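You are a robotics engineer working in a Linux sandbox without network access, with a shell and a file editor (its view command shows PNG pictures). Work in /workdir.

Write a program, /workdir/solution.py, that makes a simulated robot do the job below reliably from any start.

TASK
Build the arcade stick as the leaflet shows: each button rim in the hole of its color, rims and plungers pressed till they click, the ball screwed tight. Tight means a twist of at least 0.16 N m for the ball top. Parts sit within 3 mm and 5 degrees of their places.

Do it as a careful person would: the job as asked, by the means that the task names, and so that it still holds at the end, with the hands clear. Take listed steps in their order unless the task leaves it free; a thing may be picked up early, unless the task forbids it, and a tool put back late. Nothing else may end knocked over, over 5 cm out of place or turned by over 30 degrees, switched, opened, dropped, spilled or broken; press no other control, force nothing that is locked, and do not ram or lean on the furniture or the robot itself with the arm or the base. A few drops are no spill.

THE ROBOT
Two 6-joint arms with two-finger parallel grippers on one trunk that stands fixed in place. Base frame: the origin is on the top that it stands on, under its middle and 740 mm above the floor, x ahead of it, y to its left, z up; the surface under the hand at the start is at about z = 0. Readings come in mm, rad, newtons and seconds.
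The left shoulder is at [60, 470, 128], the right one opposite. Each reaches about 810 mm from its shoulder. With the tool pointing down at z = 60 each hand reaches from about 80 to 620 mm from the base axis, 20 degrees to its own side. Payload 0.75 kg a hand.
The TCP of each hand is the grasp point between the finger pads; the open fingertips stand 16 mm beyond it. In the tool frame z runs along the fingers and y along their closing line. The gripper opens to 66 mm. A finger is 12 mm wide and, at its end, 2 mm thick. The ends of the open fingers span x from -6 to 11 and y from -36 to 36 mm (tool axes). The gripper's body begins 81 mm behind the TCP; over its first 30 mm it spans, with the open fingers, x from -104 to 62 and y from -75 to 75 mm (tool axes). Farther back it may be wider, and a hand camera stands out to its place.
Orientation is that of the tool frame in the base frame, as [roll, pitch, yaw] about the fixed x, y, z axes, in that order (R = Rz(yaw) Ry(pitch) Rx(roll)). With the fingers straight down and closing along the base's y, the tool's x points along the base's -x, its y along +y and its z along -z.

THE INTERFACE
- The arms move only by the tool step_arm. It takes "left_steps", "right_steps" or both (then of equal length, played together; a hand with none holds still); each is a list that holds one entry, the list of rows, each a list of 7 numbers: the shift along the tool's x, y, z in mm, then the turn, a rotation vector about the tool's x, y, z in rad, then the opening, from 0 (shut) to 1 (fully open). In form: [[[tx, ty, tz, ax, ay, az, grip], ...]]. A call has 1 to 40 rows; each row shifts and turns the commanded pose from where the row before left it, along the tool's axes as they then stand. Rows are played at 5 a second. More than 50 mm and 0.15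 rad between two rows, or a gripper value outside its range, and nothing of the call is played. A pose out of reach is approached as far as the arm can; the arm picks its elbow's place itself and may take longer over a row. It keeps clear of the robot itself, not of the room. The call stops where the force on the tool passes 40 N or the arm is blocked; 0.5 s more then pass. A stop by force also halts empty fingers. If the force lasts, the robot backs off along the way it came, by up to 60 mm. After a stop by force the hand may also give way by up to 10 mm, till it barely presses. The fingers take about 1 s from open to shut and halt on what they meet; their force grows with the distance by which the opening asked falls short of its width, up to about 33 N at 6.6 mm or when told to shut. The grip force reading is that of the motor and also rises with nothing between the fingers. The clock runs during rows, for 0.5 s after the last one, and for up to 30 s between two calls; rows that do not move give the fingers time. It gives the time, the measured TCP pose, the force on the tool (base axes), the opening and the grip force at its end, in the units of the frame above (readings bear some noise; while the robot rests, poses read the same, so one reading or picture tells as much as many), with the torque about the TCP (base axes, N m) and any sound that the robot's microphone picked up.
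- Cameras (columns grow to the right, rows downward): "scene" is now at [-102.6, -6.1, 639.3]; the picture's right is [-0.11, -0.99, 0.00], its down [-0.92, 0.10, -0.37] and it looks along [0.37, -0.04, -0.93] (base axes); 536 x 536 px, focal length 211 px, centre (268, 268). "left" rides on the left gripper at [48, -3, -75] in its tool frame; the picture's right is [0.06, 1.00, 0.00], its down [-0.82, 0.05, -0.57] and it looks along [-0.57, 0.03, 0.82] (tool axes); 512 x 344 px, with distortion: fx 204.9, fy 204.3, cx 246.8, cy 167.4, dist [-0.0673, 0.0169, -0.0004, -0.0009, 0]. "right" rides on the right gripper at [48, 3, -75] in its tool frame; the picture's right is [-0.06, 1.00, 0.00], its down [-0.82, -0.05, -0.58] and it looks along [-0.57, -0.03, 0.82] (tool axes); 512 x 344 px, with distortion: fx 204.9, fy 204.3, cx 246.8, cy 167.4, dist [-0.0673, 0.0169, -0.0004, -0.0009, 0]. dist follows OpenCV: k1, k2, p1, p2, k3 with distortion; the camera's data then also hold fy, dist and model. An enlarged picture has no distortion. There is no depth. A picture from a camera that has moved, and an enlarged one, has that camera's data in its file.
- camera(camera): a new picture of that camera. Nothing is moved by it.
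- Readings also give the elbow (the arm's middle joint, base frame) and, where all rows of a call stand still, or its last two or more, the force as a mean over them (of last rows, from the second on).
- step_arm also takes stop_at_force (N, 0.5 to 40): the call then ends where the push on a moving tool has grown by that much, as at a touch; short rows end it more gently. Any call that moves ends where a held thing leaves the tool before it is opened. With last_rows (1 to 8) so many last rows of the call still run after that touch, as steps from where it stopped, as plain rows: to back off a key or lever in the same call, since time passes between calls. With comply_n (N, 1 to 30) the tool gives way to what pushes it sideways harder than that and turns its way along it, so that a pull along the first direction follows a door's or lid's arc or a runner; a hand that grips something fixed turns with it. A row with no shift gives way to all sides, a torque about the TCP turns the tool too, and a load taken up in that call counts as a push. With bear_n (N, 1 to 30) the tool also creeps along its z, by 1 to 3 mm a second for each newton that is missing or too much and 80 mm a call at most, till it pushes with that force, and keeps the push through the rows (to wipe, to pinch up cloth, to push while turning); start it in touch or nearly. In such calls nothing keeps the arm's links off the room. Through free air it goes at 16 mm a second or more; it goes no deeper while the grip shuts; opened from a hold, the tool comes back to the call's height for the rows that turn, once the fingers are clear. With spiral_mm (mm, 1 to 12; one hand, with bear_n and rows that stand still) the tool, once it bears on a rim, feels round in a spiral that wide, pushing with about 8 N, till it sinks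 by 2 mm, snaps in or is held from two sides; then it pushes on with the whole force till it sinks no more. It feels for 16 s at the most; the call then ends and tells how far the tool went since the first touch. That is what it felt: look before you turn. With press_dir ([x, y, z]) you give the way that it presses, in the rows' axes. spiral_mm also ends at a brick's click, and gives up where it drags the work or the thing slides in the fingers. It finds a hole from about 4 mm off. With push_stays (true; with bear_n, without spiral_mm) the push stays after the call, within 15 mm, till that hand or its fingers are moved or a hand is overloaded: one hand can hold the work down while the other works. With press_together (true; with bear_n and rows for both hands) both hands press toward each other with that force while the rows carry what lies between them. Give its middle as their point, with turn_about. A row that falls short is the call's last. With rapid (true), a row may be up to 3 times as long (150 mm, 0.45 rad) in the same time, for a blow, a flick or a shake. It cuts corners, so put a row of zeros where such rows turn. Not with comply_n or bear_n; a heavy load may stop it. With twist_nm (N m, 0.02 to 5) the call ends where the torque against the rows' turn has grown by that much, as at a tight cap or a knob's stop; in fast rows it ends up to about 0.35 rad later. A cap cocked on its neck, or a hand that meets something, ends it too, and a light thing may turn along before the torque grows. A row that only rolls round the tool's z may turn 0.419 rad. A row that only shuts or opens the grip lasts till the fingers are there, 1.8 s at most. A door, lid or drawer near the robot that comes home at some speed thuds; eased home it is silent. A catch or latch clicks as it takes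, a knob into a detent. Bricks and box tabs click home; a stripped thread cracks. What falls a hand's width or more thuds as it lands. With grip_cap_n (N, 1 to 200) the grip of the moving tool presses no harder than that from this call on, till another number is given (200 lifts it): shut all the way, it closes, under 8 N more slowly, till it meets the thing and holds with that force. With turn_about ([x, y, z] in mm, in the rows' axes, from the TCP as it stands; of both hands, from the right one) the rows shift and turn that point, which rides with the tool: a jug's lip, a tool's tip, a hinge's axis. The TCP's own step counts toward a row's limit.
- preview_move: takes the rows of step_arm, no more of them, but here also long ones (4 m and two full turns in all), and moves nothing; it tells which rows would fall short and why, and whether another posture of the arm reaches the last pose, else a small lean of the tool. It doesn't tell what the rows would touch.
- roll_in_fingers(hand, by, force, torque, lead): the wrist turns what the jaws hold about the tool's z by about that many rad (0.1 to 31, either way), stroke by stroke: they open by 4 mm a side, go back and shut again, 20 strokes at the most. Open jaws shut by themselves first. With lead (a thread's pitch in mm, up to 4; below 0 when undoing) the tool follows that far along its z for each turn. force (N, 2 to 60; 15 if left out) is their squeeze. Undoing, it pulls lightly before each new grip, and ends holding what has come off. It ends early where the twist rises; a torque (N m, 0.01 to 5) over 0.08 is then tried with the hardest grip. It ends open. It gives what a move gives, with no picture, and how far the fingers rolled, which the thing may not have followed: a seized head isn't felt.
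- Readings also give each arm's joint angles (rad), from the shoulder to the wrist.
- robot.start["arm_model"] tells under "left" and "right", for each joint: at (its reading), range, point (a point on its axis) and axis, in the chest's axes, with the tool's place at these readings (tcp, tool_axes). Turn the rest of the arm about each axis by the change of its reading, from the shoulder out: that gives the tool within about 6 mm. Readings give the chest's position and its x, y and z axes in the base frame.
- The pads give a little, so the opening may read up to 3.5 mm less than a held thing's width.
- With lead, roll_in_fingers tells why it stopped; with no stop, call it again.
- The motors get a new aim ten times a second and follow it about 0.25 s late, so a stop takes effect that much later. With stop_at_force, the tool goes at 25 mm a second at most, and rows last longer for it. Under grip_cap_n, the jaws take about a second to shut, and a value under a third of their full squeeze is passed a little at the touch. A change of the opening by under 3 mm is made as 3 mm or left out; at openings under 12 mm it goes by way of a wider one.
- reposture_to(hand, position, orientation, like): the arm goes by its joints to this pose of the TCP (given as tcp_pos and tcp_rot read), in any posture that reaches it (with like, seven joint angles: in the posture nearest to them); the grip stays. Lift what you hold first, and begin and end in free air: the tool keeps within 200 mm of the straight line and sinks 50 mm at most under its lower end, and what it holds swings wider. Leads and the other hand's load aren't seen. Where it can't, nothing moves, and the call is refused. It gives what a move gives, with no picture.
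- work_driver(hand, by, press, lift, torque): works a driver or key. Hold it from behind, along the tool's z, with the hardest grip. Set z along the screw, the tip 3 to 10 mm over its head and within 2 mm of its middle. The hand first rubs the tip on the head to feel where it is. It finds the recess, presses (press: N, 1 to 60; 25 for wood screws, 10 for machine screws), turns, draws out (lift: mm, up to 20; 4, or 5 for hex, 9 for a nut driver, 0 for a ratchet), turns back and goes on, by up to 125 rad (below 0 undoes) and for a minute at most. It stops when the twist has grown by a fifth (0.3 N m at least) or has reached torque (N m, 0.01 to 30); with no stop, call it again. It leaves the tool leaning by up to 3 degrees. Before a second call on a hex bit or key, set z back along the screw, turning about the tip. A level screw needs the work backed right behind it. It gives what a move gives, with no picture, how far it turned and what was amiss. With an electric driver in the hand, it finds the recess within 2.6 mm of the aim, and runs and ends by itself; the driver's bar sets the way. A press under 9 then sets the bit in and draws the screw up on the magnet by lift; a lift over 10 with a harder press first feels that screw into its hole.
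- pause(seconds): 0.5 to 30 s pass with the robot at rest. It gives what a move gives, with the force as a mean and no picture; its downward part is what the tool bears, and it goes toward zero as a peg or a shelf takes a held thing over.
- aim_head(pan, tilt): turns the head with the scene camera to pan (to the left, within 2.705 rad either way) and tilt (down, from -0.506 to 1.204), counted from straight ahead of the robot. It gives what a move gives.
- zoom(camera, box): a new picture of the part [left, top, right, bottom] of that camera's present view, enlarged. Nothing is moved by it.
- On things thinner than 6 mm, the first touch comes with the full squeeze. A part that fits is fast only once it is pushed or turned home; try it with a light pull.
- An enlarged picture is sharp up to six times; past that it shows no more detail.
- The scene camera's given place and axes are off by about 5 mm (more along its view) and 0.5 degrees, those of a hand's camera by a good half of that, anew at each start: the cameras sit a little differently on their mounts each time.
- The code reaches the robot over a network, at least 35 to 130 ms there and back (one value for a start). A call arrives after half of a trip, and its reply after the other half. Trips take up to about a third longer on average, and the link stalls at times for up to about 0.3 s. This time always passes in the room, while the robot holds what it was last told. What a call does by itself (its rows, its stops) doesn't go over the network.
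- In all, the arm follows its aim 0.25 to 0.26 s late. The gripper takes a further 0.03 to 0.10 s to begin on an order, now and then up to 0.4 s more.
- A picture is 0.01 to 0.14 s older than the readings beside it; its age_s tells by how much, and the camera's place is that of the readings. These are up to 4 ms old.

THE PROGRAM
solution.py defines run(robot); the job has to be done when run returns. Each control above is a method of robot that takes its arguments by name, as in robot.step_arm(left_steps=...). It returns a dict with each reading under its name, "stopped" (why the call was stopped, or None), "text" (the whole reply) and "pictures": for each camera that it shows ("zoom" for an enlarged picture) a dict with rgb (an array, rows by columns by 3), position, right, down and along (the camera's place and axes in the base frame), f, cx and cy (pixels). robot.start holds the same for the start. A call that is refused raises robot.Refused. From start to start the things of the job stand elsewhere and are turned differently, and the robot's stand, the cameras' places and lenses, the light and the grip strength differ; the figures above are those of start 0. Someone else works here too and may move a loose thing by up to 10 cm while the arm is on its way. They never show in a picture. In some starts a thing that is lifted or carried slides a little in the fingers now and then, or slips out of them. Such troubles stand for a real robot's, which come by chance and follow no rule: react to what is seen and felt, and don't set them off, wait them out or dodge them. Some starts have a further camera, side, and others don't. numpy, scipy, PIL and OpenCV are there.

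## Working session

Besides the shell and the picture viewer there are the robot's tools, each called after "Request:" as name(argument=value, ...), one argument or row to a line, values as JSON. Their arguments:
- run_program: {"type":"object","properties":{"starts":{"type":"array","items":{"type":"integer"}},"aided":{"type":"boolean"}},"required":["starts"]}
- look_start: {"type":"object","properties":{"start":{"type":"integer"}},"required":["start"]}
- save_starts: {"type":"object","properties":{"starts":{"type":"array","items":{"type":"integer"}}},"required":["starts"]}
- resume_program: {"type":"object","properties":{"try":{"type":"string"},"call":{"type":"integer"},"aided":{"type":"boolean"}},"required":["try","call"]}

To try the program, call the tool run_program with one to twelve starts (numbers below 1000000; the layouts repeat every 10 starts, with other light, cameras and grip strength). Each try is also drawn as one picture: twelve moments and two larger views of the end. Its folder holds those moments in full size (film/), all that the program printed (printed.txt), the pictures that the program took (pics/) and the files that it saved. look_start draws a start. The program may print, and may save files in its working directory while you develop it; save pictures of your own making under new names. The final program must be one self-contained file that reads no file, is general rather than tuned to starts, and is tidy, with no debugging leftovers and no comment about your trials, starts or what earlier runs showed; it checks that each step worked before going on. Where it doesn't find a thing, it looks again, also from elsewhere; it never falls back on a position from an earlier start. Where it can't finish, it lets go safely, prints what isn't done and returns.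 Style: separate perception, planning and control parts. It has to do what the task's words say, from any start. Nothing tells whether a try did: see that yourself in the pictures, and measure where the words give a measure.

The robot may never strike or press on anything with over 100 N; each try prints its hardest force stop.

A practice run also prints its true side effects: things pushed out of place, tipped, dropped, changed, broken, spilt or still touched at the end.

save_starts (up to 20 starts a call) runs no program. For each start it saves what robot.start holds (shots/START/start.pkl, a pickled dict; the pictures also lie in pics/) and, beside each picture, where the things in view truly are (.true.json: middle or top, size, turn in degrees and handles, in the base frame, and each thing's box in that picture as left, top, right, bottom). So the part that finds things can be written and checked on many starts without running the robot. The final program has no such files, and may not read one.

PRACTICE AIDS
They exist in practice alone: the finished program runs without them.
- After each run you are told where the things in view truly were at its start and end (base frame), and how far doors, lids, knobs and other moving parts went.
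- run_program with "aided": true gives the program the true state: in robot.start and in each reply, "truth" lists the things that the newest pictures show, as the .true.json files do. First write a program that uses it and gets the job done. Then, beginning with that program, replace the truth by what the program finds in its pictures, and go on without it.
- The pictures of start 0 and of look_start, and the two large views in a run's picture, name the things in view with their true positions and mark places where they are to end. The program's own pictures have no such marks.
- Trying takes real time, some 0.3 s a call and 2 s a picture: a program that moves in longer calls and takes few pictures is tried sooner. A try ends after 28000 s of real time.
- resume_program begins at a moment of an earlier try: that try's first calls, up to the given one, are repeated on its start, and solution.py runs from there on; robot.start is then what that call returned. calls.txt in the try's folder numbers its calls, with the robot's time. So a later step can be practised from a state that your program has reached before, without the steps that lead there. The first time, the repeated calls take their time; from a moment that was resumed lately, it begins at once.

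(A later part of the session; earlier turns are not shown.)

Request:
run_program(
  starts=[133,134,135,136,137,138,139,140,141,142],
)

```text
start 133: the program ran to its end; ended at 1499 s after 1265 calls; force stops 1, the hardest at 40 N; side effects: none; picture: runs/041_start133/film.png
truly, at the start (base frame, mm): arcade stick case middle [183.0, -55.0, 47.0], turned -83.0 degrees; dust cover middle [385.0, -288.0, 15.0], turned -93.0 degrees; shaft sleeve middle [419.0, -432.0, 7.0], turned 91.0 degrees; red button rim middle [332.0, 137.0, 12.0], turned 157.0 degrees; yellow button rim middle [269.0, 244.0, 12.0], turned -54.0 degrees; green button rim middle [194.0, 243.0, 12.0], turned 173.0 degrees; blue button rim middle [119.0, 190.0, 12.0], turned -152.0 degrees; orange button rim middle [296.0, 428.0, 12.0], turned 82.0 degrees; purple button rim middle [267.0, 325.0, 12.0], turned -32.0 degrees; pink button rim middle [419.0, 220.0, 12.0], turned 168.0 degrees; teal button rim middle [336.0, 59.0, 12.0], turned -83.0 degrees; white plunger middle [218.0, -336.0, 11.0], turned 119.0 degrees; white plunger middle [253.0, -285.0, 11.0], turned 75.0 degrees; white plunger middle [322.0, -258.0, 11.0], turned 79.0 degrees; white plunger middle [452.0, -392.0, 11.0], turned 30.0 degrees; white plunger middle [333.0, -78.0, 11.0], turned -93.0 degrees
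truly, at the end (base frame, mm): arcade stick case middle [183.0, -54.0, 47.0], turned -83.0 degrees; dust cover middle [152.0, 35.0, 54.0], turned -62.0 degrees; shaft sleeve middle [152.0, 35.0, 69.0], turned -173.0 degrees; red button rim middle [181.0, -42.0, 48.0], turned -159.0 degrees; yellow button rim middle [197.0, -89.0, 48.0], turned -128.0 degrees; green button rim middle [199.0, -137.0, 48.0], turned 102.0 degrees; blue button rim middle [131.0, -44.0, 48.0], turned 87.0 degrees; orange button rim middle [147.0, -91.0, 48.0], turned 147.0 degrees; purple button rim middle [149.0, -139.0, 48.0], turned 43.0 degrees; pink button rim middle [251.0, -118.0, 48.0], turned 164.0 degrees; teal button rim middle [257.0, -162.0, 48.0], turned -81.0 degrees; white plunger middle [181.0, -42.0, 56.0], turned 91.0 degrees; white plunger middle [149.0, -139.0, 56.0], turned -76.0 degrees; white plunger middle [131.0, -44.0, 56.0], turned -6.0 degrees; small black plunger middle [251.0, -118.0, 56.0], turned 108.0 degrees; ball top middle [152.0, 35.0, 100.0], turned -23.0 degrees
teal rim in its hole: done
pink rim in its hole: done
green rim in its hole: done
yellow rim in its hole: done
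red rim in its hole: done
purple rim in its hole: done
orange rim in its hole: done
blue rim in its hole: done
black plunger in the teal rim: done
black plunger in the pink rim: done
white plunger in the green rim: done
white plunger in the yellow rim: done
white plunger in the red rim: done
white plunger in the purple rim: done
white plunger in the orange rim: done
white plunger in the blue rim: done
dust cover on the shaft: done
sleeve on the shaft: done
ball on the shaft: done

start 134: the program ran to its end; ended at 1534 s after 1322 calls; force stops 0; side effects: none; picture: runs/041_start134/film.png
truly, at the start (base frame, mm): arcade stick case middle [255.0, -50.0, 47.0], turned -90.0 degrees; dust cover middle [367.0, -284.0, 15.0], turned -87.0 degrees; shaft sleeve middle [424.0, -156.0, 14.0], turned -61.0 degrees; red button rim middle [64.0, 322.0, 12.0], turned 175.0 degrees; yellow button rim middle [219.0, 239.0, 12.0], turned -109.0 degrees; green button rim middle [258.0, 164.0, 12.0], turned -162.0 degrees; blue button rim middle [217.0, 316.0, 12.0], turned -125.0 degrees; orange button rim middle [328.0, 249.0, 12.0], turned 76.0 degrees; purple button rim middle [129.0, 316.0, 12.0], turned 70.0 degrees; pink button rim middle [26.0, 220.0, 12.0], turned -73.0 degrees; teal button rim middle [137.0, 249.0, 12.0], turned -86.0 degrees; white plunger middle [36.0, -164.0, 11.0], turned 46.0 degrees; white plunger middle [300.0, -264.0, 11.0], turned -1.0 degrees; white plunger middle [265.0, -329.0, 11.0], turned -63.0 degrees; white plunger middle [102.0, -237.0, 11.0], turned 28.0 degrees; white plunger middle [377.0, -208.0, 11.0], turned 122.0 degrees
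truly, at the end (base frame, mm): arcade stick case middle [257.0, -52.0, 47.0], turned -91.0 degrees; dust cover middle [238.0, 41.0, 54.0], turned 60.0 degrees; shaft sleeve middle [237.0, 40.0, 69.0], turned 15.0 degrees; red button rim middle [257.0, -40.0, 48.0], turned -20.0 degrees; yellow button rim middle [267.0, -88.0, 48.0], turned -170.0 degrees; green button rim middle [262.0, -136.0, 48.0], turned -125.0 degrees; blue button rim middle [207.0, -35.0, 48.0], turned -64.0 degrees; orange button rim middle [217.0, -84.0, 48.0], turned -150.0 degrees; purple button rim middle [212.0, -132.0, 48.0], turned -41.0 degrees; pink button rim middle [316.0, -125.0, 48.0], turned -131.0 degrees; teal button rim middle [316.0, -169.0, 48.0], turned 153.0 degrees; white plunger middle [207.0, -35.0, 56.0], turned 29.0 degrees; white plunger middle [257.0, -40.0, 56.0], turned 28.0 degrees; white plunger middle [267.0, -88.0, 56.0], turned -34.0 degrees; white plunger middle [212.0, -132.0, 56.0], turned 9.0 degrees; white plunger middle [217.0, -84.0, 56.0], turned 150.0 degrees
teal rim in its hole: done
pink rim in its hole: done
green rim in its hole: the green rim is not where it was
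green rim in its hole: done
yellow rim in its hole: done
red rim in its hole: done
purple rim in its hole: done
orange rim in its hole: done
blue rim in its hole: done
black plunger in the teal rim: done
black plunger in the pink rim: done
white plunger in the green rim: done
white plunger in the yellow rim: done
white plunger in the red rim: done
white plunger in the purple rim: done
white plunger in the orange rim: done
white plunger in the blue rim: done
dust cover on the shaft: done
sleeve on the shaft: done
ball on the shaft: done

start 135: the program ran to its end; ended at 1561 s after 1361 calls; force stops 0; side effects: none; picture: runs/041_start135/film.png
truly, at the start (base frame, mm): arcade stick case middle [325.0, -8.0, 47.0], turned -91.0 degrees; dust cover middle [398.0, -237.0, 15.0], turned -90.0 degrees; shaft sleeve middle [347.0, -268.0, 14.0], turned 177.0 degrees; red button rim middle [184.0, 3.0, 12.0], turned -44.0 degrees; yellow button rim middle [104.0, 202.0, 12.0], turned -166.0 degrees; green button rim middle [369.0, 240.0, 12.0], turned 55.0 degrees; blue button rim middle [214.0, 410.0, 12.0], turned 84.0 degrees; orange button rim middle [459.0, 293.0, 12.0], turned -37.0 degrees; purple button rim middle [451.0, 421.0, 12.0], turned -123.0 degrees; pink button rim middle [231.0, 317.0, 12.0], turned 85.0 degrees; teal button rim middle [164.0, 184.0, 12.0], turned 156.0 degrees; white plunger middle [340.0, -455.0, 11.0], turned 5.0 degrees; white plunger middle [542.0, -276.0, 11.0], turned 47.0 degrees; white plunger middle [78.0, -51.0, 11.0], turned -15.0 degrees; white plunger middle [245.0, -240.0, 11.0], turned 35.0 degrees; white plunger middle [411.0, -471.0, 11.0], turned -126.0 degrees
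truly, at the end (base frame, mm): arcade stick case middle [325.0, -7.0, 47.0], turned -91.0 degrees; dust cover middle [307.0, 85.0, 54.0], turned -89.0 degrees; red button rim middle [325.0, 5.0, 48.0], turned 32.0 degrees; yellow button rim middle [334.0, -44.0, 48.0], turned 138.0 degrees; green button rim middle [329.0, -92.0, 48.0], turned 129.0 degrees; blue button rim middle [275.0, 10.0, 48.0], turned 143.0 degrees; orange button rim middle [284.0, -39.0, 48.0], turned -94.0 degrees; purple button rim middle [279.0, -87.0, 48.0], turned -1.0 degrees; pink button rim middle [384.0, -81.0, 48.0], turned -137.0 degrees; teal button rim middle [383.0, -125.0, 48.0], turned 98.0 degrees; white plunger middle [334.0, -44.0, 56.0], turned -82.0 degrees; white plunger middle [279.0, -87.0, 56.0], turned 76.0 degrees; white plunger middle [284.0, -39.0, 56.0], turned -23.0 degrees; white plunger middle [329.0, -92.0, 56.0], turned 37.0 degrees; white plunger middle [325.0, 5.0, 56.0], turned 81.0 degrees; white plunger middle [275.0, 10.0, 56.0], turned -138.0 degrees
teal rim in its hole: done
pink rim in its hole: done
green rim in its hole: done
yellow rim in its hole: done
red rim in its hole: done
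purple rim in its hole: done
orange rim in its hole: done
blue rim in its hole: done
black plunger in the teal rim: done
black plunger in the pink rim: done
white plunger in the green rim: done
white plunger in the yellow rim: done
white plunger in the red rim: done
white plunger in the purple rim: done
white plunger in the orange rim: done
white plunger in the blue rim: the white plunger does not go into its place
white plunger in the blue rim: done
dust cover on the shaft: done
sleeve on the shaft: done
ball on the shaft: done

start 136: the program ran to its end; ended at 1632 s after 1312 calls; force stops 0; side effects: none; picture: runs/041_start136/film.png
truly, at the start (base frame, mm): arcade stick case middle [341.0, 9.0, 47.0], turned -1.0 degrees; dust cover middle [420.0, -244.0, 15.0], turned -98.0 degrees; shaft sleeve middle [299.0, -402.0, 14.0], turned -11.0 degrees; red button rim middle [461.0, 273.0, 12.0], turned -141.0 degrees; yellow button rim middle [251.0, 161.0, 12.0], turned 136.0 degrees; green button rim middle [427.0, 146.0, 12.0], turned 74.0 degrees; blue button rim middle [238.0, 299.0, 12.0], turned 63.0 degrees; orange button rim middle [477.0, 390.0, 12.0], turned -19.0 degrees; purple button rim middle [154.0, 237.0, 12.0], turned 87.0 degrees; pink button rim middle [302.0, 275.0, 12.0], turned -131.0 degrees; teal button rim middle [174.0, 326.0, 12.0], turned 125.0 degrees; white plunger middle [277.0, -172.0, 11.0], turned -54.0 degrees; white plunger middle [589.0, -363.0, 11.0], turned -162.0 degrees; white plunger middle [134.0, -117.0, 11.0], turned 176.0 degrees; white plunger middle [220.0, -256.0, 11.0], turned -161.0 degrees; white plunger middle [143.0, 56.0, 11.0], turned -179.0 degrees
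truly, at the end (base frame, mm): arcade stick case middle [317.0, -9.0, 47.0], turned 0.0 degrees; dust cover middle [225.0, -28.0, 54.0], turned -66.0 degrees; shaft sleeve middle [225.0, -29.0, 69.0], turned -73.0 degrees; red button rim middle [305.0, -9.0, 48.0], turned 173.0 degrees; yellow button rim middle [353.0, 0.0, 48.0], turned -72.0 degrees; green button rim middle [401.0, -4.0, 48.0], turned 88.0 degrees; blue button rim middle [300.0, -59.0, 48.0], turned -163.0 degrees; orange button rim middle [349.0, -50.0, 48.0], turned -109.0 degrees; purple button rim middle [396.0, -54.0, 48.0], turned -169.0 degrees; pink button rim middle [389.0, 50.0, 48.0], turned -174.0 degrees; teal button rim middle [433.0, 50.0, 48.0], turned -132.0 degrees; white plunger middle [353.0, 0.0, 56.0], turned -149.0 degrees; white plunger middle [349.0, -50.0, 56.0], turned -109.0 degrees; white plunger middle [396.0, -54.0, 56.0], turned -139.0 degrees; white plunger middle [401.0, -4.0, 56.0], turned 89.0 degrees; white plunger middle [300.0, -59.0, 56.0], turned 161.0 degrees
Looking around: the case was moved
teal rim in its hole: done
pink rim in its hole: done
green rim in its hole: done
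yellow rim in its hole: done
red rim in its hole: done
purple rim in its hole: done
orange rim in its hole: done
blue rim in its hole: done
black plunger in the teal rim: done
black plunger in the pink rim: done
white plunger in the green rim: done
white plunger in the yellow rim: done
white plunger in the red rim: done
white plunger in the purple rim: done
white plunger in the orange rim: done
white plunger in the blue rim: done
dust cover on the shaft: done
sleeve on the shaft: done
ball on the shaft: done

start 137: the program ran to its end; ended at 1731 s after 1421 calls; force stops 0; side effects: none; picture: runs/041_start137/film.png
truly, at the start (base frame, mm): arcade stick case middle [280.0, 0.0, 47.0], turned -97.0 degrees; dust cover middle [432.0, -224.0, 15.0], turned -99.0 degrees; shaft sleeve middle [525.0, -288.0, 14.0], turned 21.0 degrees; red button rim middle [154.0, 226.0, 12.0], turned -145.0 degrees; yellow button rim middle [426.0, 266.0, 12.0], turned 106.0 degrees; green button rim middle [264.0, 286.0, 12.0], turned 37.0 degrees; blue button rim middle [366.0, 247.0, 12.0], turned -67.0 degrees; orange button rim middle [406.0, 408.0, 12.0], turned 101.0 degrees; purple button rim middle [554.0, 268.0, 12.0], turned 74.0 degrees; pink button rim middle [429.0, -18.0, 12.0], turned -63.0 degrees; teal button rim middle [456.0, 166.0, 12.0], turned -89.0 degrees; white plunger middle [87.0, -105.0, 11.0], turned 1.0 degrees; white plunger middle [157.0, -242.0, 11.0], turned -80.0 degrees; white plunger middle [130.0, -80.0, 11.0], turned 168.0 degrees; white plunger middle [307.0, -227.0, 11.0], turned -131.0 degrees; white plunger middle [275.0, -351.0, 11.0], turned -81.0 degrees
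truly, at the end (base frame, mm): arcade stick case middle [332.0, 64.0, 47.0], turned -101.0 degrees; dust cover middle [329.0, 158.0, 54.0], turned -49.0 degrees; shaft sleeve middle [329.0, 159.0, 69.0], turned -56.0 degrees; red button rim middle [334.0, 76.0, 48.0], turned -103.0 degrees; yellow button rim middle [335.0, 27.0, 48.0], turned 178.0 degrees; green button rim middle [322.0, -20.0, 48.0], turned 123.0 degrees; blue button rim middle [285.0, 89.0, 48.0], turned -68.0 degrees; orange button rim middle [286.0, 40.0, 48.0], turned 40.0 degrees; purple button rim middle [274.0, -6.0, 48.0], turned -21.0 degrees; pink button rim middle [377.0, -18.0, 48.0], turned -95.0 degrees; teal button rim middle [369.0, -61.0, 48.0], turned -124.0 degrees; white plunger middle [334.0, 76.0, 56.0], turned 27.0 degrees; white plunger middle [285.0, 89.0, 56.0], turned -176.0 degrees; white plunger middle [335.0, 27.0, 56.0], turned -170.0 degrees; white plunger middle [322.0, -20.0, 56.0], turned 130.0 degrees; white plunger middle [274.0, -6.0, 56.0], turned -150.0 degrees
Looking around: the left hand's views of the case do not agree
teal rim in its hole: done
pink rim in its hole: done
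green rim in its hole: done
yellow rim in its hole: done
red rim in its hole: done
purple rim in its hole: done
orange rim in its hole: done
blue rim in its hole: done
black plunger in the teal rim: done
black plunger in the pink rim: done
white plunger in the green rim: done
white plunger in the yellow rim: done
white plunger in the red rim: done
white plunger in the purple rim: done
white plunger in the orange rim: done
white plunger in the blue rim: done
dust cover on the shaft: done
sleeve on the shaft: the case is not where it was
sleeve on the shaft: the sleeve is not in its place
sleeve on the shaft: done
ball on the shaft: done

start 138: the program ran to its end; ended at 1466 s after 1259 calls; force stops 0; side effects: none; picture: runs/041_start138/film.png
truly, at the start (base frame, mm): arcade stick case middle [312.0, -10.0, 47.0], turned 87.0 degrees; dust cover middle [459.0, -180.0, 15.0], turned -92.0 degrees; shaft sleeve middle [150.0, -104.0, 14.0], turned -169.0 degrees; red button rim middle [470.0, 196.0, 12.0], turned -3.0 degrees; yellow button rim middle [132.0, 20.0, 12.0], turned -59.0 degrees; green button rim middle [164.0, 278.0, 12.0], turned -8.0 degrees; blue button rim middle [392.0, 380.0, 12.0], turned 130.0 degrees; orange button rim middle [263.0, 410.0, 12.0], turned 166.0 degrees; purple button rim middle [312.0, 285.0, 12.0], turned 113.0 degrees; pink button rim middle [241.0, 232.0, 12.0], turned -158.0 degrees; teal button rim middle [311.0, 208.0, 12.0], turned 16.0 degrees; white plunger middle [264.0, -244.0, 11.0], turned -18.0 degrees; white plunger middle [525.0, -349.0, 11.0], turned 126.0 degrees; white plunger middle [98.0, -224.0, 11.0], turned 62.0 degrees; white plunger middle [159.0, -42.0, 11.0],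 turned -178.0 degrees; white plunger middle [454.0, 96.0, 11.0], turned -8.0 degrees
truly, at the end (base frame, mm): arcade stick case middle [308.0, -13.0, 47.0], turned 85.0 degrees; dust cover middle [320.0, -107.0, 54.0], turned -47.0 degrees; shaft sleeve middle [320.0, -107.0, 69.0], turned 161.0 degrees; red button rim middle [307.0, -25.0, 48.0], turned -34.0 degrees; yellow button rim middle [301.0, 24.0, 48.0], turned 60.0 degrees; green button rim middle [308.0, 71.0, 48.0], turned -10.0 degrees; blue button rim middle [356.0, -33.0, 48.0], turned 63.0 degrees; orange button rim middle [350.0, 16.0, 48.0], turned 26.0 degrees; purple button rim middle [358.0, 63.0, 48.0], turned 172.0 degrees; pink button rim middle [254.0, 64.0, 48.0], turned -160.0 degrees; teal button rim middle [257.0, 108.0, 48.0], turned -2.0 degrees; white plunger middle [307.0, -25.0, 56.0], turned -93.0 degrees; white plunger middle [356.0, -33.0, 56.0], turned 170.0 degrees; white plunger middle [350.0, 16.0, 56.0], turned 125.0 degrees; white plunger middle [308.0, 71.0, 56.0], turned -167.0 degrees; white plunger middle [301.0, 24.0, 56.0], turned -18.0 degrees
teal rim in its hole: done
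pink rim in its hole: done
green rim in its hole: done
yellow rim in its hole: done
red rim in its hole: done
purple rim in its hole: done
orange rim in its hole: done
blue rim in its hole: done
black plunger in the teal rim: done
black plunger in the pink rim: done
white plunger in the green rim: done
white plunger in the yellow rim: done
white plunger in the red rim: done
white plunger in the purple rim: done
white plunger in the orange rim: done
white plunger in the blue rim: done
dust cover on the shaft: done
sleeve on the shaft: done
ball on the shaft: done

start 139: the program ran to its end; ended at 1500 s after 1229 calls; force stops 0; side effects: none; picture: runs/041_start139/film.png
truly, at the start (base frame, mm): arcade stick case middle [289.0, 3.0, 47.0], turned -95.0 degrees; dust cover middle [418.0, -226.0, 15.0], turned -86.0 degrees; shaft sleeve middle [375.0, -432.0, 14.0], turned -16.0 degrees; red button rim middle [443.0, 26.0, 12.0], turned 119.0 degrees; yellow button rim middle [152.0, 322.0, 12.0], turned -125.0 degrees; green button rim middle [231.0, 250.0, 12.0], turned 89.0 degrees; blue button rim middle [89.0, 168.0, 12.0], turned 101.0 degrees; orange button rim middle [343.0, 313.0, 12.0], turned 6.0 degrees; purple button rim middle [157.0, 211.0, 12.0], turned -79.0 degrees; pink button rim middle [485.0, 397.0, 12.0], turned 4.0 degrees; teal button rim middle [424.0, -48.0, 12.0], turned 0.0 degrees; white plunger middle [266.0, -409.0, 11.0], turned 142.0 degrees; white plunger middle [101.0, -76.0, 11.0], turned 98.0 degrees; white plunger middle [475.0, -150.0, 11.0], turned 28.0 degrees; white plunger middle [57.0, -112.0, 11.0], turned -78.0 degrees; white plunger middle [427.0, -158.0, 11.0], turned 149.0 degrees
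truly, at the end (base frame, mm): arcade stick case middle [289.0, 3.0, 47.0], turned -95.0 degrees; dust cover middle [278.0, 97.0, 54.0], turned -90.0 degrees; shaft sleeve middle [277.0, 97.0, 69.0], turned -110.0 degrees; red button rim middle [290.0, 15.0, 48.0], turned 89.0 degrees; yellow button rim middle [295.0, -33.0, 48.0], turned 38.0 degrees; green button rim middle [287.0, -81.0, 48.0], turned -180.0 degrees; blue button rim middle [241.0, 24.0, 48.0], turned 147.0 degrees; orange button rim middle [246.0, -25.0, 48.0], turned -52.0 degrees; purple button rim middle [238.0, -72.0, 48.0], turned 57.0 degrees; pink button rim middle [342.0, -74.0, 48.0], turned 31.0 degrees; teal button rim middle [338.0, -118.0, 48.0], turned 16.0 degrees; white plunger middle [287.0, -81.0, 56.0], turned -176.0 degrees; white plunger middle [246.0, -25.0, 56.0], turned 90.0 degrees; white plunger middle [241.0, 24.0, 56.0], turned 60.0 degrees; white plunger middle [238.0, -72.0, 56.0], turned -91.0 degrees; white plunger middle [295.0, -33.0, 56.0], turned 162.0 degrees
teal rim in its hole: done
pink rim in its hole: done
green rim in its hole: done
yellow rim in its hole: done
red rim in its hole: done
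purple rim in its hole: done
orange rim in its hole: done
blue rim in its hole: done
black plunger in the teal rim: done
black plunger in the pink rim: done
white plunger in the green rim: done
white plunger in the yellow rim: done
white plunger in the red rim: done
white plunger in the purple rim: done
white plunger in the orange rim: done
white plunger in the blue rim: done
dust cover on the shaft: done
sleeve on the shaft: done
ball on the shaft: done

start 140: the program ran to its end; ended at 1468 s after 1218 calls; force stops 0; side effects: none; picture: runs/041_start140/film.png
truly, at the start (base frame, mm): arcade stick case middle [208.0, -60.0, 47.0], turned -89.0 degrees; dust cover middle [370.0, -267.0, 15.0], turned -86.0 degrees; shaft sleeve middle [303.0, -456.0, 14.0], turned -64.0 degrees; red button rim middle [253.0, 263.0, 12.0], turned -81.0 degrees; yellow button rim middle [11.0, 285.0, 12.0], turned 122.0 degrees; green button rim middle [316.0, 261.0, 12.0], turned -148.0 degrees; blue button rim middle [327.0, 137.0, 12.0], turned -165.0 degrees; orange button rim middle [491.0, 220.0, 12.0], turned 63.0 degrees; purple button rim middle [71.0, 165.0, 12.0], turned -130.0 degrees; pink button rim middle [414.0, -49.0, 12.0], turned 152.0 degrees; teal button rim middle [401.0, 266.0, 12.0], turned 40.0 degrees; white plunger middle [55.0, -240.0, 11.0], turned -169.0 degrees; white plunger middle [402.0, -175.0, 11.0], turned -86.0 degrees; white plunger middle [6.0, -124.0, 11.0], turned -115.0 degrees; white plunger middle [257.0, -325.0, 11.0], turned 109.0 degrees; white plunger middle [433.0, -456.0, 11.0], turned 101.0 degrees
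truly, at the end (base frame, mm): arcade stick case middle [204.0, -62.0, 47.0], turned -87.0 degrees; dust cover middle [179.0, 29.0, 54.0], turned 60.0 degrees; red button rim middle [203.0, -50.0, 48.0], turned -3.0 degrees; yellow button rim middle [216.0, -97.0, 48.0], turned 52.0 degrees; green button rim middle [215.0, -145.0, 48.0], turned -53.0 degrees; blue button rim middle [153.0, -49.0, 48.0], turned -102.0 degrees; orange button rim middle [166.0, -96.0, 48.0], turned 50.0 degrees; purple button rim middle [164.0, -144.0, 48.0], turned -10.0 degrees; pink button rim middle [268.0, -130.0, 48.0], turned 172.0 degrees; teal button rim middle [270.0, -174.0, 48.0], turned 101.0 degrees; white plunger middle [203.0, -50.0, 56.0], turned -179.0 degrees; white plunger middle [164.0, -144.0, 56.0], turned -52.0 degrees; white plunger middle [166.0, -96.0, 56.0], turned -146.0 degrees; white plunger middle [216.0, -97.0, 56.0], turned 138.0 degrees; white plunger middle [215.0, -145.0, 56.0], turned 145.0 degrees; white plunger middle [153.0, -49.0, 56.0], turned 81.0 degrees
teal rim in its hole: done
pink rim in its hole: done
green rim in its hole: done
yellow rim in its hole: done
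red rim in its hole: done
purple rim in its hole: done
orange rim in its hole: done
blue rim in its hole: done
black plunger in the teal rim: done
black plunger in the pink rim: done
white plunger in the green rim: done
white plunger in the yellow rim: done
white plunger in the red rim: done
white plunger in the purple rim: done
white plunger in the orange rim: done
white plunger in the blue rim: done
dust cover on the shaft: done
sleeve on the shaft: done
ball on the shaft: done

start 141: the program ran to its end; ended at 1434 s after 1204 calls; force stops 0; side effects: none; picture: runs/041_start141/film.png
truly, at the start (base frame, mm): arcade stick case middle [266.0, 38.0, 47.0], turned -153.0 degrees; dust cover middle [382.0, -157.0, 15.0], turned -90.0 degrees; shaft sleeve middle [122.0, -137.0, 14.0], turned -7.0 degrees; red button rim middle [39.0, 306.0, 12.0], turned 122.0 degrees; yellow button rim middle [317.0, 407.0, 12.0], turned 5.0 degrees; green button rim middle [325.0, 347.0, 12.0], turned -160.0 degrees; blue button rim middle [205.0, 245.0, 12.0], turned 155.0 degrees; orange button rim middle [247.0, 339.0, 12.0], turned 71.0 degrees; purple button rim middle [128.0, 263.0, 12.0], turned -92.0 degrees; pink button rim middle [165.0, 361.0, 12.0], turned 72.0 degrees; teal button rim middle [285.0, 254.0, 12.0], turned 3.0 degrees; white plunger middle [445.0, -376.0, 11.0], turned 60.0 degrees; white plunger middle [584.0, -210.0, 11.0], turned 163.0 degrees; white plunger middle [289.0, -296.0, 11.0], turned 146.0 degrees; white plunger middle [263.0, -388.0, 11.0], turned 166.0 degrees; white plunger middle [467.0, -197.0, 11.0], turned -44.0 degrees
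truly, at the end (base frame, mm): arcade stick case middle [257.0, 55.0, 47.0], turned -145.0 degrees; dust cover middle [321.0, 125.0, 54.0], turned 53.0 degrees; shaft sleeve middle [321.0, 125.0, 69.0], turned 26.0 degrees; red button rim middle [267.0, 62.0, 48.0], turned -110.0 degrees; yellow button rim middle [233.0, 27.0, 48.0], turned 71.0 degrees; green button rim middle [191.0, 3.0, 48.0], turned 163.0 degrees; blue button rim middle [241.0, 106.0, 48.0], turned 148.0 degrees; orange button rim middle [208.0, 70.0, 48.0], turned 51.0 degrees; purple button rim middle [166.0, 46.0, 48.0], turned -140.0 degrees; pink button rim middle [232.0, -35.0, 48.0], turned -160.0 degrees; teal button rim middle [196.0, -60.0, 48.0], turned 85.0 degrees; white plunger middle [166.0, 46.0, 56.0], turned -6.0 degrees; white plunger middle [241.0, 106.0, 56.0], turned -143.0 degrees; white plunger middle [267.0, 62.0, 56.0], turned 137.0 degrees; white plunger middle [191.0, 3.0, 56.0], turned -145.0 degrees; white plunger middle [208.0, 70.0, 56.0], turned -38.0 degrees
teal rim in its hole: done
pink rim in its hole: done
green rim in its hole: done
yellow rim in its hole: done
red rim in its hole: done
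purple rim in its hole: the purple rim is not where it was
purple rim in its hole: done
orange rim in its hole: done
blue rim in its hole: done
black plunger in the teal rim: done
black plunger in the pink rim: done
white plunger in the green rim: done
white plunger in the yellow rim: done
white plunger in the red rim: done
white plunger in the purple rim: done
white plunger in the orange rim: done
white plunger in the blue rim: done
dust cover on the shaft: done
sleeve on the shaft: done
ball on the shaft: done

start 142: the program ran to its end; ended at 1539 s after 1285 calls; force stops 0; side effects: none; picture: runs/041_start142/film.png
truly, at the start (base frame, mm): arcade stick case middle [286.0, 12.0, 47.0], turned -92.0 degrees; dust cover middle [459.0, -138.0, 15.0], turned -92.0 degrees; red button rim middle [373.0, 288.0, 12.0], turned 67.0 degrees; yellow button rim middle [407.0, 209.0, 12.0], turned -19.0 degrees; green button rim middle [375.0, 467.0, 12.0], turned 33.0 degrees; blue button rim middle [307.0, 270.0, 12.0], turned 63.0 degrees; orange button rim middle [435.0, 44.0, 12.0], turned 56.0 degrees; purple button rim middle [148.0, 284.0, 12.0], turned -35.0 degrees; pink button rim middle [248.0, 231.0, 12.0], turned 70.0 degrees; teal button rim middle [432.0, 143.0, 12.0], turned -161.0 degrees; white plunger middle [142.0, 38.0, 11.0], turned 139.0 degrees; white plunger middle [306.0, -279.0, 11.0], turned 179.0 degrees; white plunger middle [359.0, -454.0, 11.0], turned 9.0 degrees; white plunger middle [524.0, -304.0, 11.0], turned -149.0 degrees; white plunger middle [362.0, -226.0, 11.0], turned 135.0 degrees; small black plunger middle [318.0, -238.0, 9.0], turned 84.0 degrees
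truly, at the end (base frame, mm): arcade stick case middle [285.0, 12.0, 47.0], turned -92.0 degrees; dust cover middle [268.0, 104.0, 54.0], turned 44.0 degrees; shaft sleeve middle [268.0, 105.0, 69.0], turned 67.0 degrees; red button rim middle [286.0, 24.0, 48.0], turned 144.0 degrees; yellow button rim middle [294.0, -24.0, 48.0], turned -78.0 degrees; green button rim middle [288.0, -72.0, 48.0], turned 167.0 degrees; blue button rim middle [236.0, 30.0, 48.0], turned 39.0 degrees; orange button rim middle [244.0, -18.0, 48.0], turned 26.0 degrees; purple button rim middle [239.0, -66.0, 48.0], turned 93.0 degrees; pink button rim middle [343.0, -62.0, 48.0], turned 12.0 degrees; teal button rim middle [341.0, -106.0, 48.0], turned -104.0 degrees; white plunger middle [236.0, 30.0, 56.0], turned -102.0 degrees; white plunger middle [288.0, -72.0, 56.0], turned 144.0 degrees; small black plunger middle [341.0, -106.0, 56.0], turned -83.0 degrees; ball top middle [268.0, 105.0, 100.0], turned 13.0 degrees; orange bottle hood middle [360.0, 600.0, 24.0], turned -90.0 degrees
teal rim in its hole: the teal rim is not where it was
teal rim in its hole: done
pink rim in its hole: done
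green rim in its hole: done
yellow rim in its hole: done
red rim in its hole: done
purple rim in its hole: done
orange rim in its hole: done
blue rim in its hole: done
black plunger in the teal rim: done
black plunger in the pink rim: done
white plunger in the green rim: done
white plunger in the yellow rim: done
white plunger in the red rim: done
white plunger in the purple rim: done
white plunger in the orange rim: done
white plunger in the blue rim: done
dust cover on the shaft: done
sleeve on the shaft: done
ball on the shaft: done
```

View /workdir/runs/041_start141/film.png

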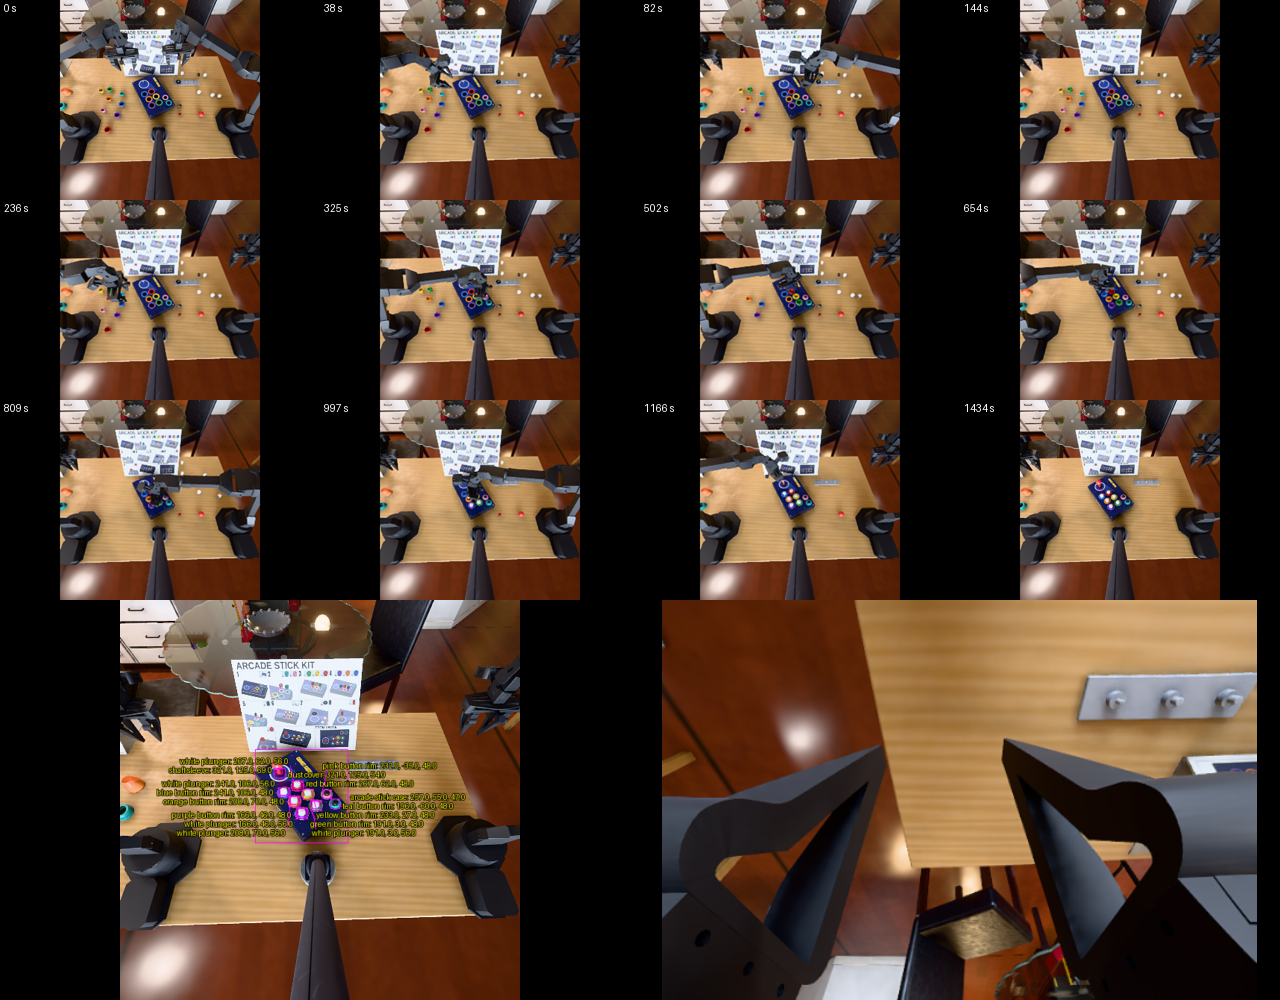

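```bash
cd /workdir; ls runs/041_start141 runs/041_start141/film; ls runs/041_start141/pics | wc -l; head -5 runs/041_start141/calls.txt; cat zz.py; cat tile.py
```

```text
runs/041_start141:
calls.txt
film
film.png
pics
printed.txt
solution.py

runs/041_start141/film:
00_0s.png
01_38s.png
02_82s.png
03_144s.png
04_236s.png
05_325s.png
06_502s.png
07_654s.png
08_809s.png
09_997s.png
10_1166s.png
11_1434s.png
368
1 0.1 s camera
2 1.1 s reposture_to
3 1.2 s preview_move
4 4.8 s step_arm
5 5.6 s reposture_to
import sys,glob,re,cv2,numpy as np
ims=[]
for arg in sys.argv[1:]:
    r,a,b=arg.split(':'); d=glob.glob(f'runs/{r}*')[0]
    fs=sorted(glob.glob(d+'/pics/*_zoom.png'),key=lambda f:int(re.search(r'(\d+)_zoom',f).group(1)))
    z=[(int(c[0]),float(c[1])) for c in (l.split() for l in open(d+'/calls.txt')) if c[3]=='zoom']
    for f,(n,t) in zip(fs,z):
        if int(a)<=n<=int(b):
            im=cv2.resize(cv2.imread(f),(375,253)); cv2.putText(im,f'{d[-3:]} {n} {t:.0f}s',(5,20),0,0.6,(255,255,255),2); ims.append(im)
while len(ims)%4: ims.append(0*ims[0])
cv2.imwrite('a.png',np.vstack([np.hstack(ims[i:i+4]) for i in range(0,len(ims),4)]))
import sys,cv2,numpy as np,glob
# usage: tile.py out cols scale files...
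out=sys.argv[1]; cols=int(sys.argv[2]); sc=float(sys.argv[3]); fs=[f for f in sys.argv[4:] if not f.endswith((".pkl",".json")) and __import__("os").path.exists(f)]
ims=[]
for f in fs:
    im=cv2.imread(f); im=cv2.resize(im,None,fx=sc,fy=sc,interpolation=cv2.INTER_AREA if sc<1 else cv2.INTER_CUBIC)
    cv2.putText(im,f.split('/')[-1][:-4],(3,14),0,0.45,(0,255,0),1); ims.append(im)
h=max(i.shape[0] for i in ims); w=max(i.shape[1] for i in ims)
rows=(len(ims)+cols-1)//cols
M=np.zeros((rows*h,cols*w,3),np.uint8)
for k,i in enumerate(ims): M[k//cols*h:k//cols*h+i.shape[0],k%cols*w:k%cols*w+i.shape[1]]=i
cv2.imwrite(out,M)
```

```bash
cd /workdir && cat > ends.py <<'E'
import sys,glob,cv2,numpy as np,re
run=sys.argv[1]; ims=[]
for d in sorted(glob.glob(f'runs/{run}_start*')):
    f=sorted(glob.glob(d+'/film/*.png'))[-1]; im=cv2.imread(f)
    h,w=im.shape[:2]
    hsv=cv2.cvtColor(im,cv2.COLOR_BGR2HSV); m=((abs(hsv[...,0].astype(int)-116)<10)&(hsv[...,1]>120)).astype(np.uint8)
    m=cv2.morphologyEx(m,cv2.MORPH_CLOSE,np.ones((11,11)))
    n,l,s,c=cv2.connectedComponentsWithStats(m); k=1+np.argmax(s[1:,4]); x,y=c[k].astype(int); r=int(w*0.14)
    cr=cv2.resize(im[max(y-r,0):y+r,max(x-r,0):x+r],(380,380),interpolation=cv2.INTER_CUBIC)
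    cv2.putText(cr,d[-3:],(5,20),0,0.7,(255,255,255),2); ims.append(cr)
while len(ims)%4: ims.append(0*ims[0])
cv2.imwrite('a.png',np.vstack([np.hstack(ims[i:i+4]) for i in range(0,len(ims),4)]))
E
python3 ends.py 041
python3 - <<'E'
import cv2,glob,numpy as np
fs=sorted(glob.glob('/workdir/runs/041_start141/film/*.png'))
ims=[]
for f in fs:
    im=cv2.imread(f); h,w=im.shape[:2]
    cr=cv2.resize(im[int(h*.33):int(h*.66),int(w*.3):int(w*.63)],(330,330),interpolation=cv2.INTER_CUBIC)
    cv2.putText(cr,f.split('/')[-1],(5,20),0,0.6,(255,255,255),2); ims.append(cr)
cv2.imwrite('/workdir/b.png',np.vstack([np.hstack(ims[i:i+4]) for i in range(0,12,4)]))
E
```

```text
(no output)
```

View /workdir/a.png

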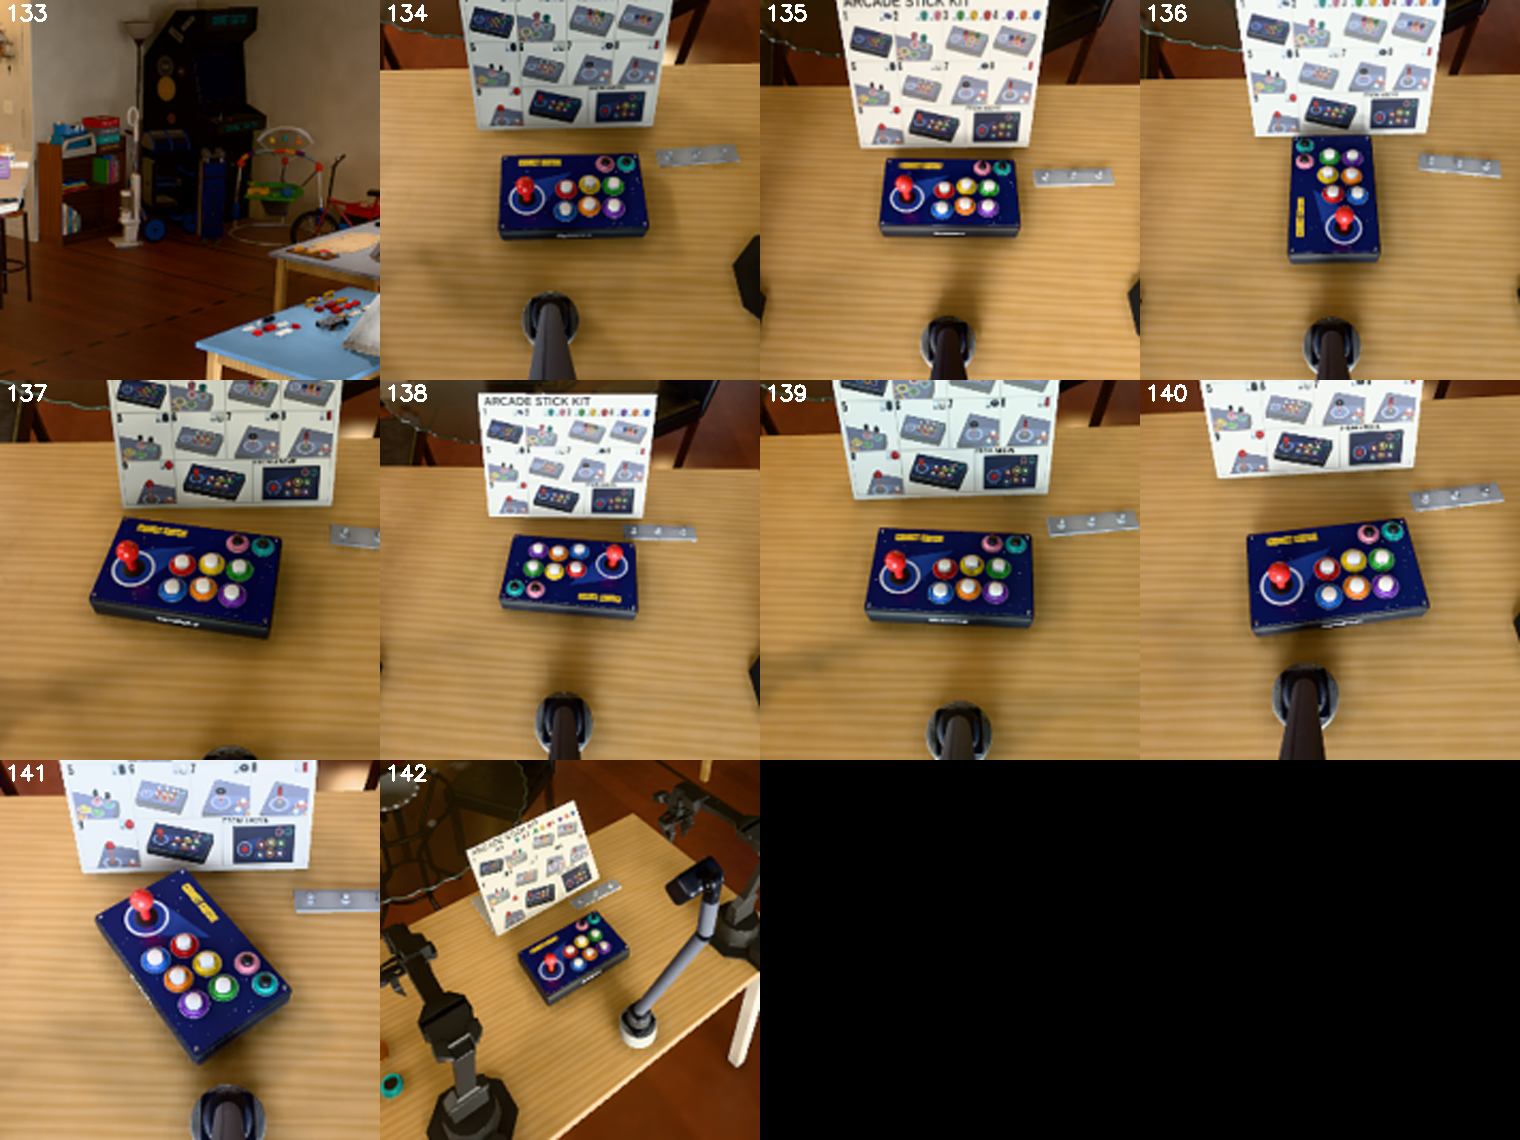

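View /workdir/b.png

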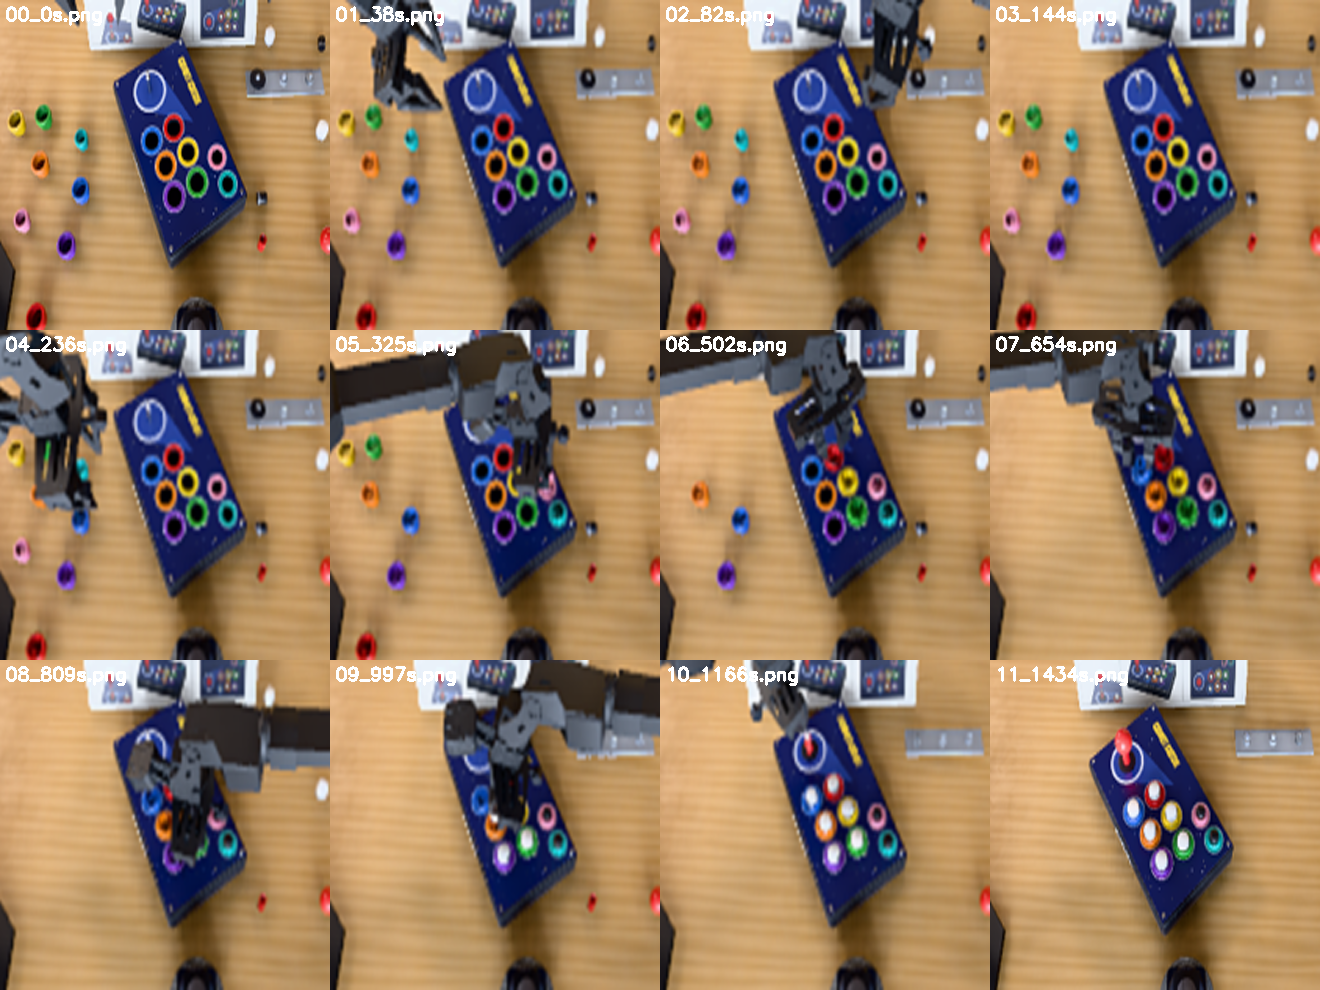

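```bash
cd /workdir && awk '$2>1160' runs/041_start141/calls.txt | awk '{printf "%s:%s:%s ", $1,$2,substr($4,1,4)}'; echo; python3 zz.py 041_start141:1040:1204
```

```text
1027:1160.2:step 1028:1161.0:step 1029:1161.8:step 1030:1162.6:step 1031:1163.6:step 1032:1165.6:step 1033:1165.7:zoom 1034:1169.0:step 1035:1169.2:prev 1036:1173.0:step 1037:1173.2:prev 1038:1173.5:prev 1039:1173.6:prev 1040:1176.8:step 1041:1178.0:step 1042:1178.1:zoom 1043:1179.2:step 1044:1180.2:step 1045:1181.2:step 1046:1182.0:step 1047:1182.8:step 1048:1184.0:step 1049:1186.0:step 1050:1186.4:prev 1051:1194.4:step 1052:1194.5:zoom 1053:1195.5:step 1054:1196.8:step 1055:1197.5:step 1056:1198.5:step 1057:1199.3:step 1058:1200.1:step 1059:1200.9:step 1060:1201.7:step 1061:1202.7:step 1062:1204.7:step 1063:1206.2:step 1064:1206.5:prev 1065:1213.1:step 1066:1213.3:prev 1067:1213.5:prev 1068:1213.7:prev 1069:1218.3:step 1070:1219.5:step 1071:1219.6:zoom 1072:1220.9:step 1073:1221.9:step 1074:1222.9:step 1075:1223.7:step 1076:1224.5:step 1077:1225.7:step 1078:1227.7:step 1079:1228.0:prev 1080:1233.2:step 1081:1234.4:step 1082:1234.5:zoom 1083:1234.6:zoom 1084:1235.9:step 1085:1236.9:step 1086:1237.0:zoom 1087:1237.1:zoom 1088:1238.0:step 1089:1238.8:step 1090:1239.6:step 1091:1240.4:step 1092:1241.2:step 1093:1245.8:step 1094:1246.6:step 1095:1247.6:step 1096:1250.8:step 1097:1252.2:step 1098:1252.3:zoom 1099:1253.6:step 1100:1254.6:step 1101:1255.4:step 1102:1256.2:step 1103:1257.3:step 1104:1266.9:step 1105:1267.8:step 1106:1268.8:step 1107:1272.0:step 1108:1273.4:step 1109:1273.5:zoom 1110:1274.8:step 1111:1275.7:step 1112:1276.5:step 1113:1277.3:step 1114:1278.3:step 1115:1287.1:step 1116:1287.9:step 1117:1288.9:step 1118:1292.1:step 1119:1293.5:step 1120:1293.5:zoom 1121:1294.8:step 1122:1295.8:step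 1123:1296.6:step 1124:1297.4:step 1125:1298.4:step 1126:1307.6:step 1127:1308.4:step 1128:1309.4:step 1129:1312.6:step 1130:1313.9:step 1131:1314.0:zoom 1132:1315.3:step 1133:1316.3:step 1134:1317.1:step 1135:1318.1:step 1136:1319.3:step 1137:1328.1:step 1138:1328.9:step 1139:1329.9:step 1140:1333.2:step 1141:1334.5:step 1142:1334.6:zoom 1143:1335.7:step 1144:1336.9:step 1145:1337.9:step 1146:1338.7:step 1147:1339.9:step 1148:1349.1:step 1149:1349.8:step 1150:1350.8:step 1151:1354.0:step 1152:1355.4:step 1153:1355.5:zoom 1154:1356.8:step 1155:1358.0:step 1156:1358.8:step 1157:1359.6:step 1158:1360.8:step 1159:1369.5:step 1160:1370.3:step 1161:1371.3:step 1162:1374.5:step 1163:1375.9:step 1164:1376.0:zoom 1165:1377.3:step 1166:1378.1:step 1167:1378.9:step 1168:1379.7:step 1169:1381.2:step 1170:1390.0:step 1171:1390.8:step 1172:1391.8:step 1173:1395.0:step 1174:1396.4:step 1175:1396.4:zoom 1176:1397.6:step 1177:1398.3:step 1178:1399.2:step 1179:1400.0:step 1180:1401.1:step 1181:1408.3:step 1182:1409.3:step 1183:1411.7:step 1184:1413.1:step 1185:1413.9:repo 1186:1414.0:zoom 1187:1415.5:step 1188:1416.6:step 1189:1417.4:step 1190:1418.2:step 1191:1419.4:step 1192:1420.2:step 1193:1420.9:step 1194:1421.7:step 1195:1422.5:step 1196:1423.3:step 1197:1424.1:step 1198:1424.9:step 1199:1425.9:step 1200:1427.3:step 1201:1428.3:step 1202:1429.2:step 1203:1429.5:prev 1204:1433.7:step 
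```

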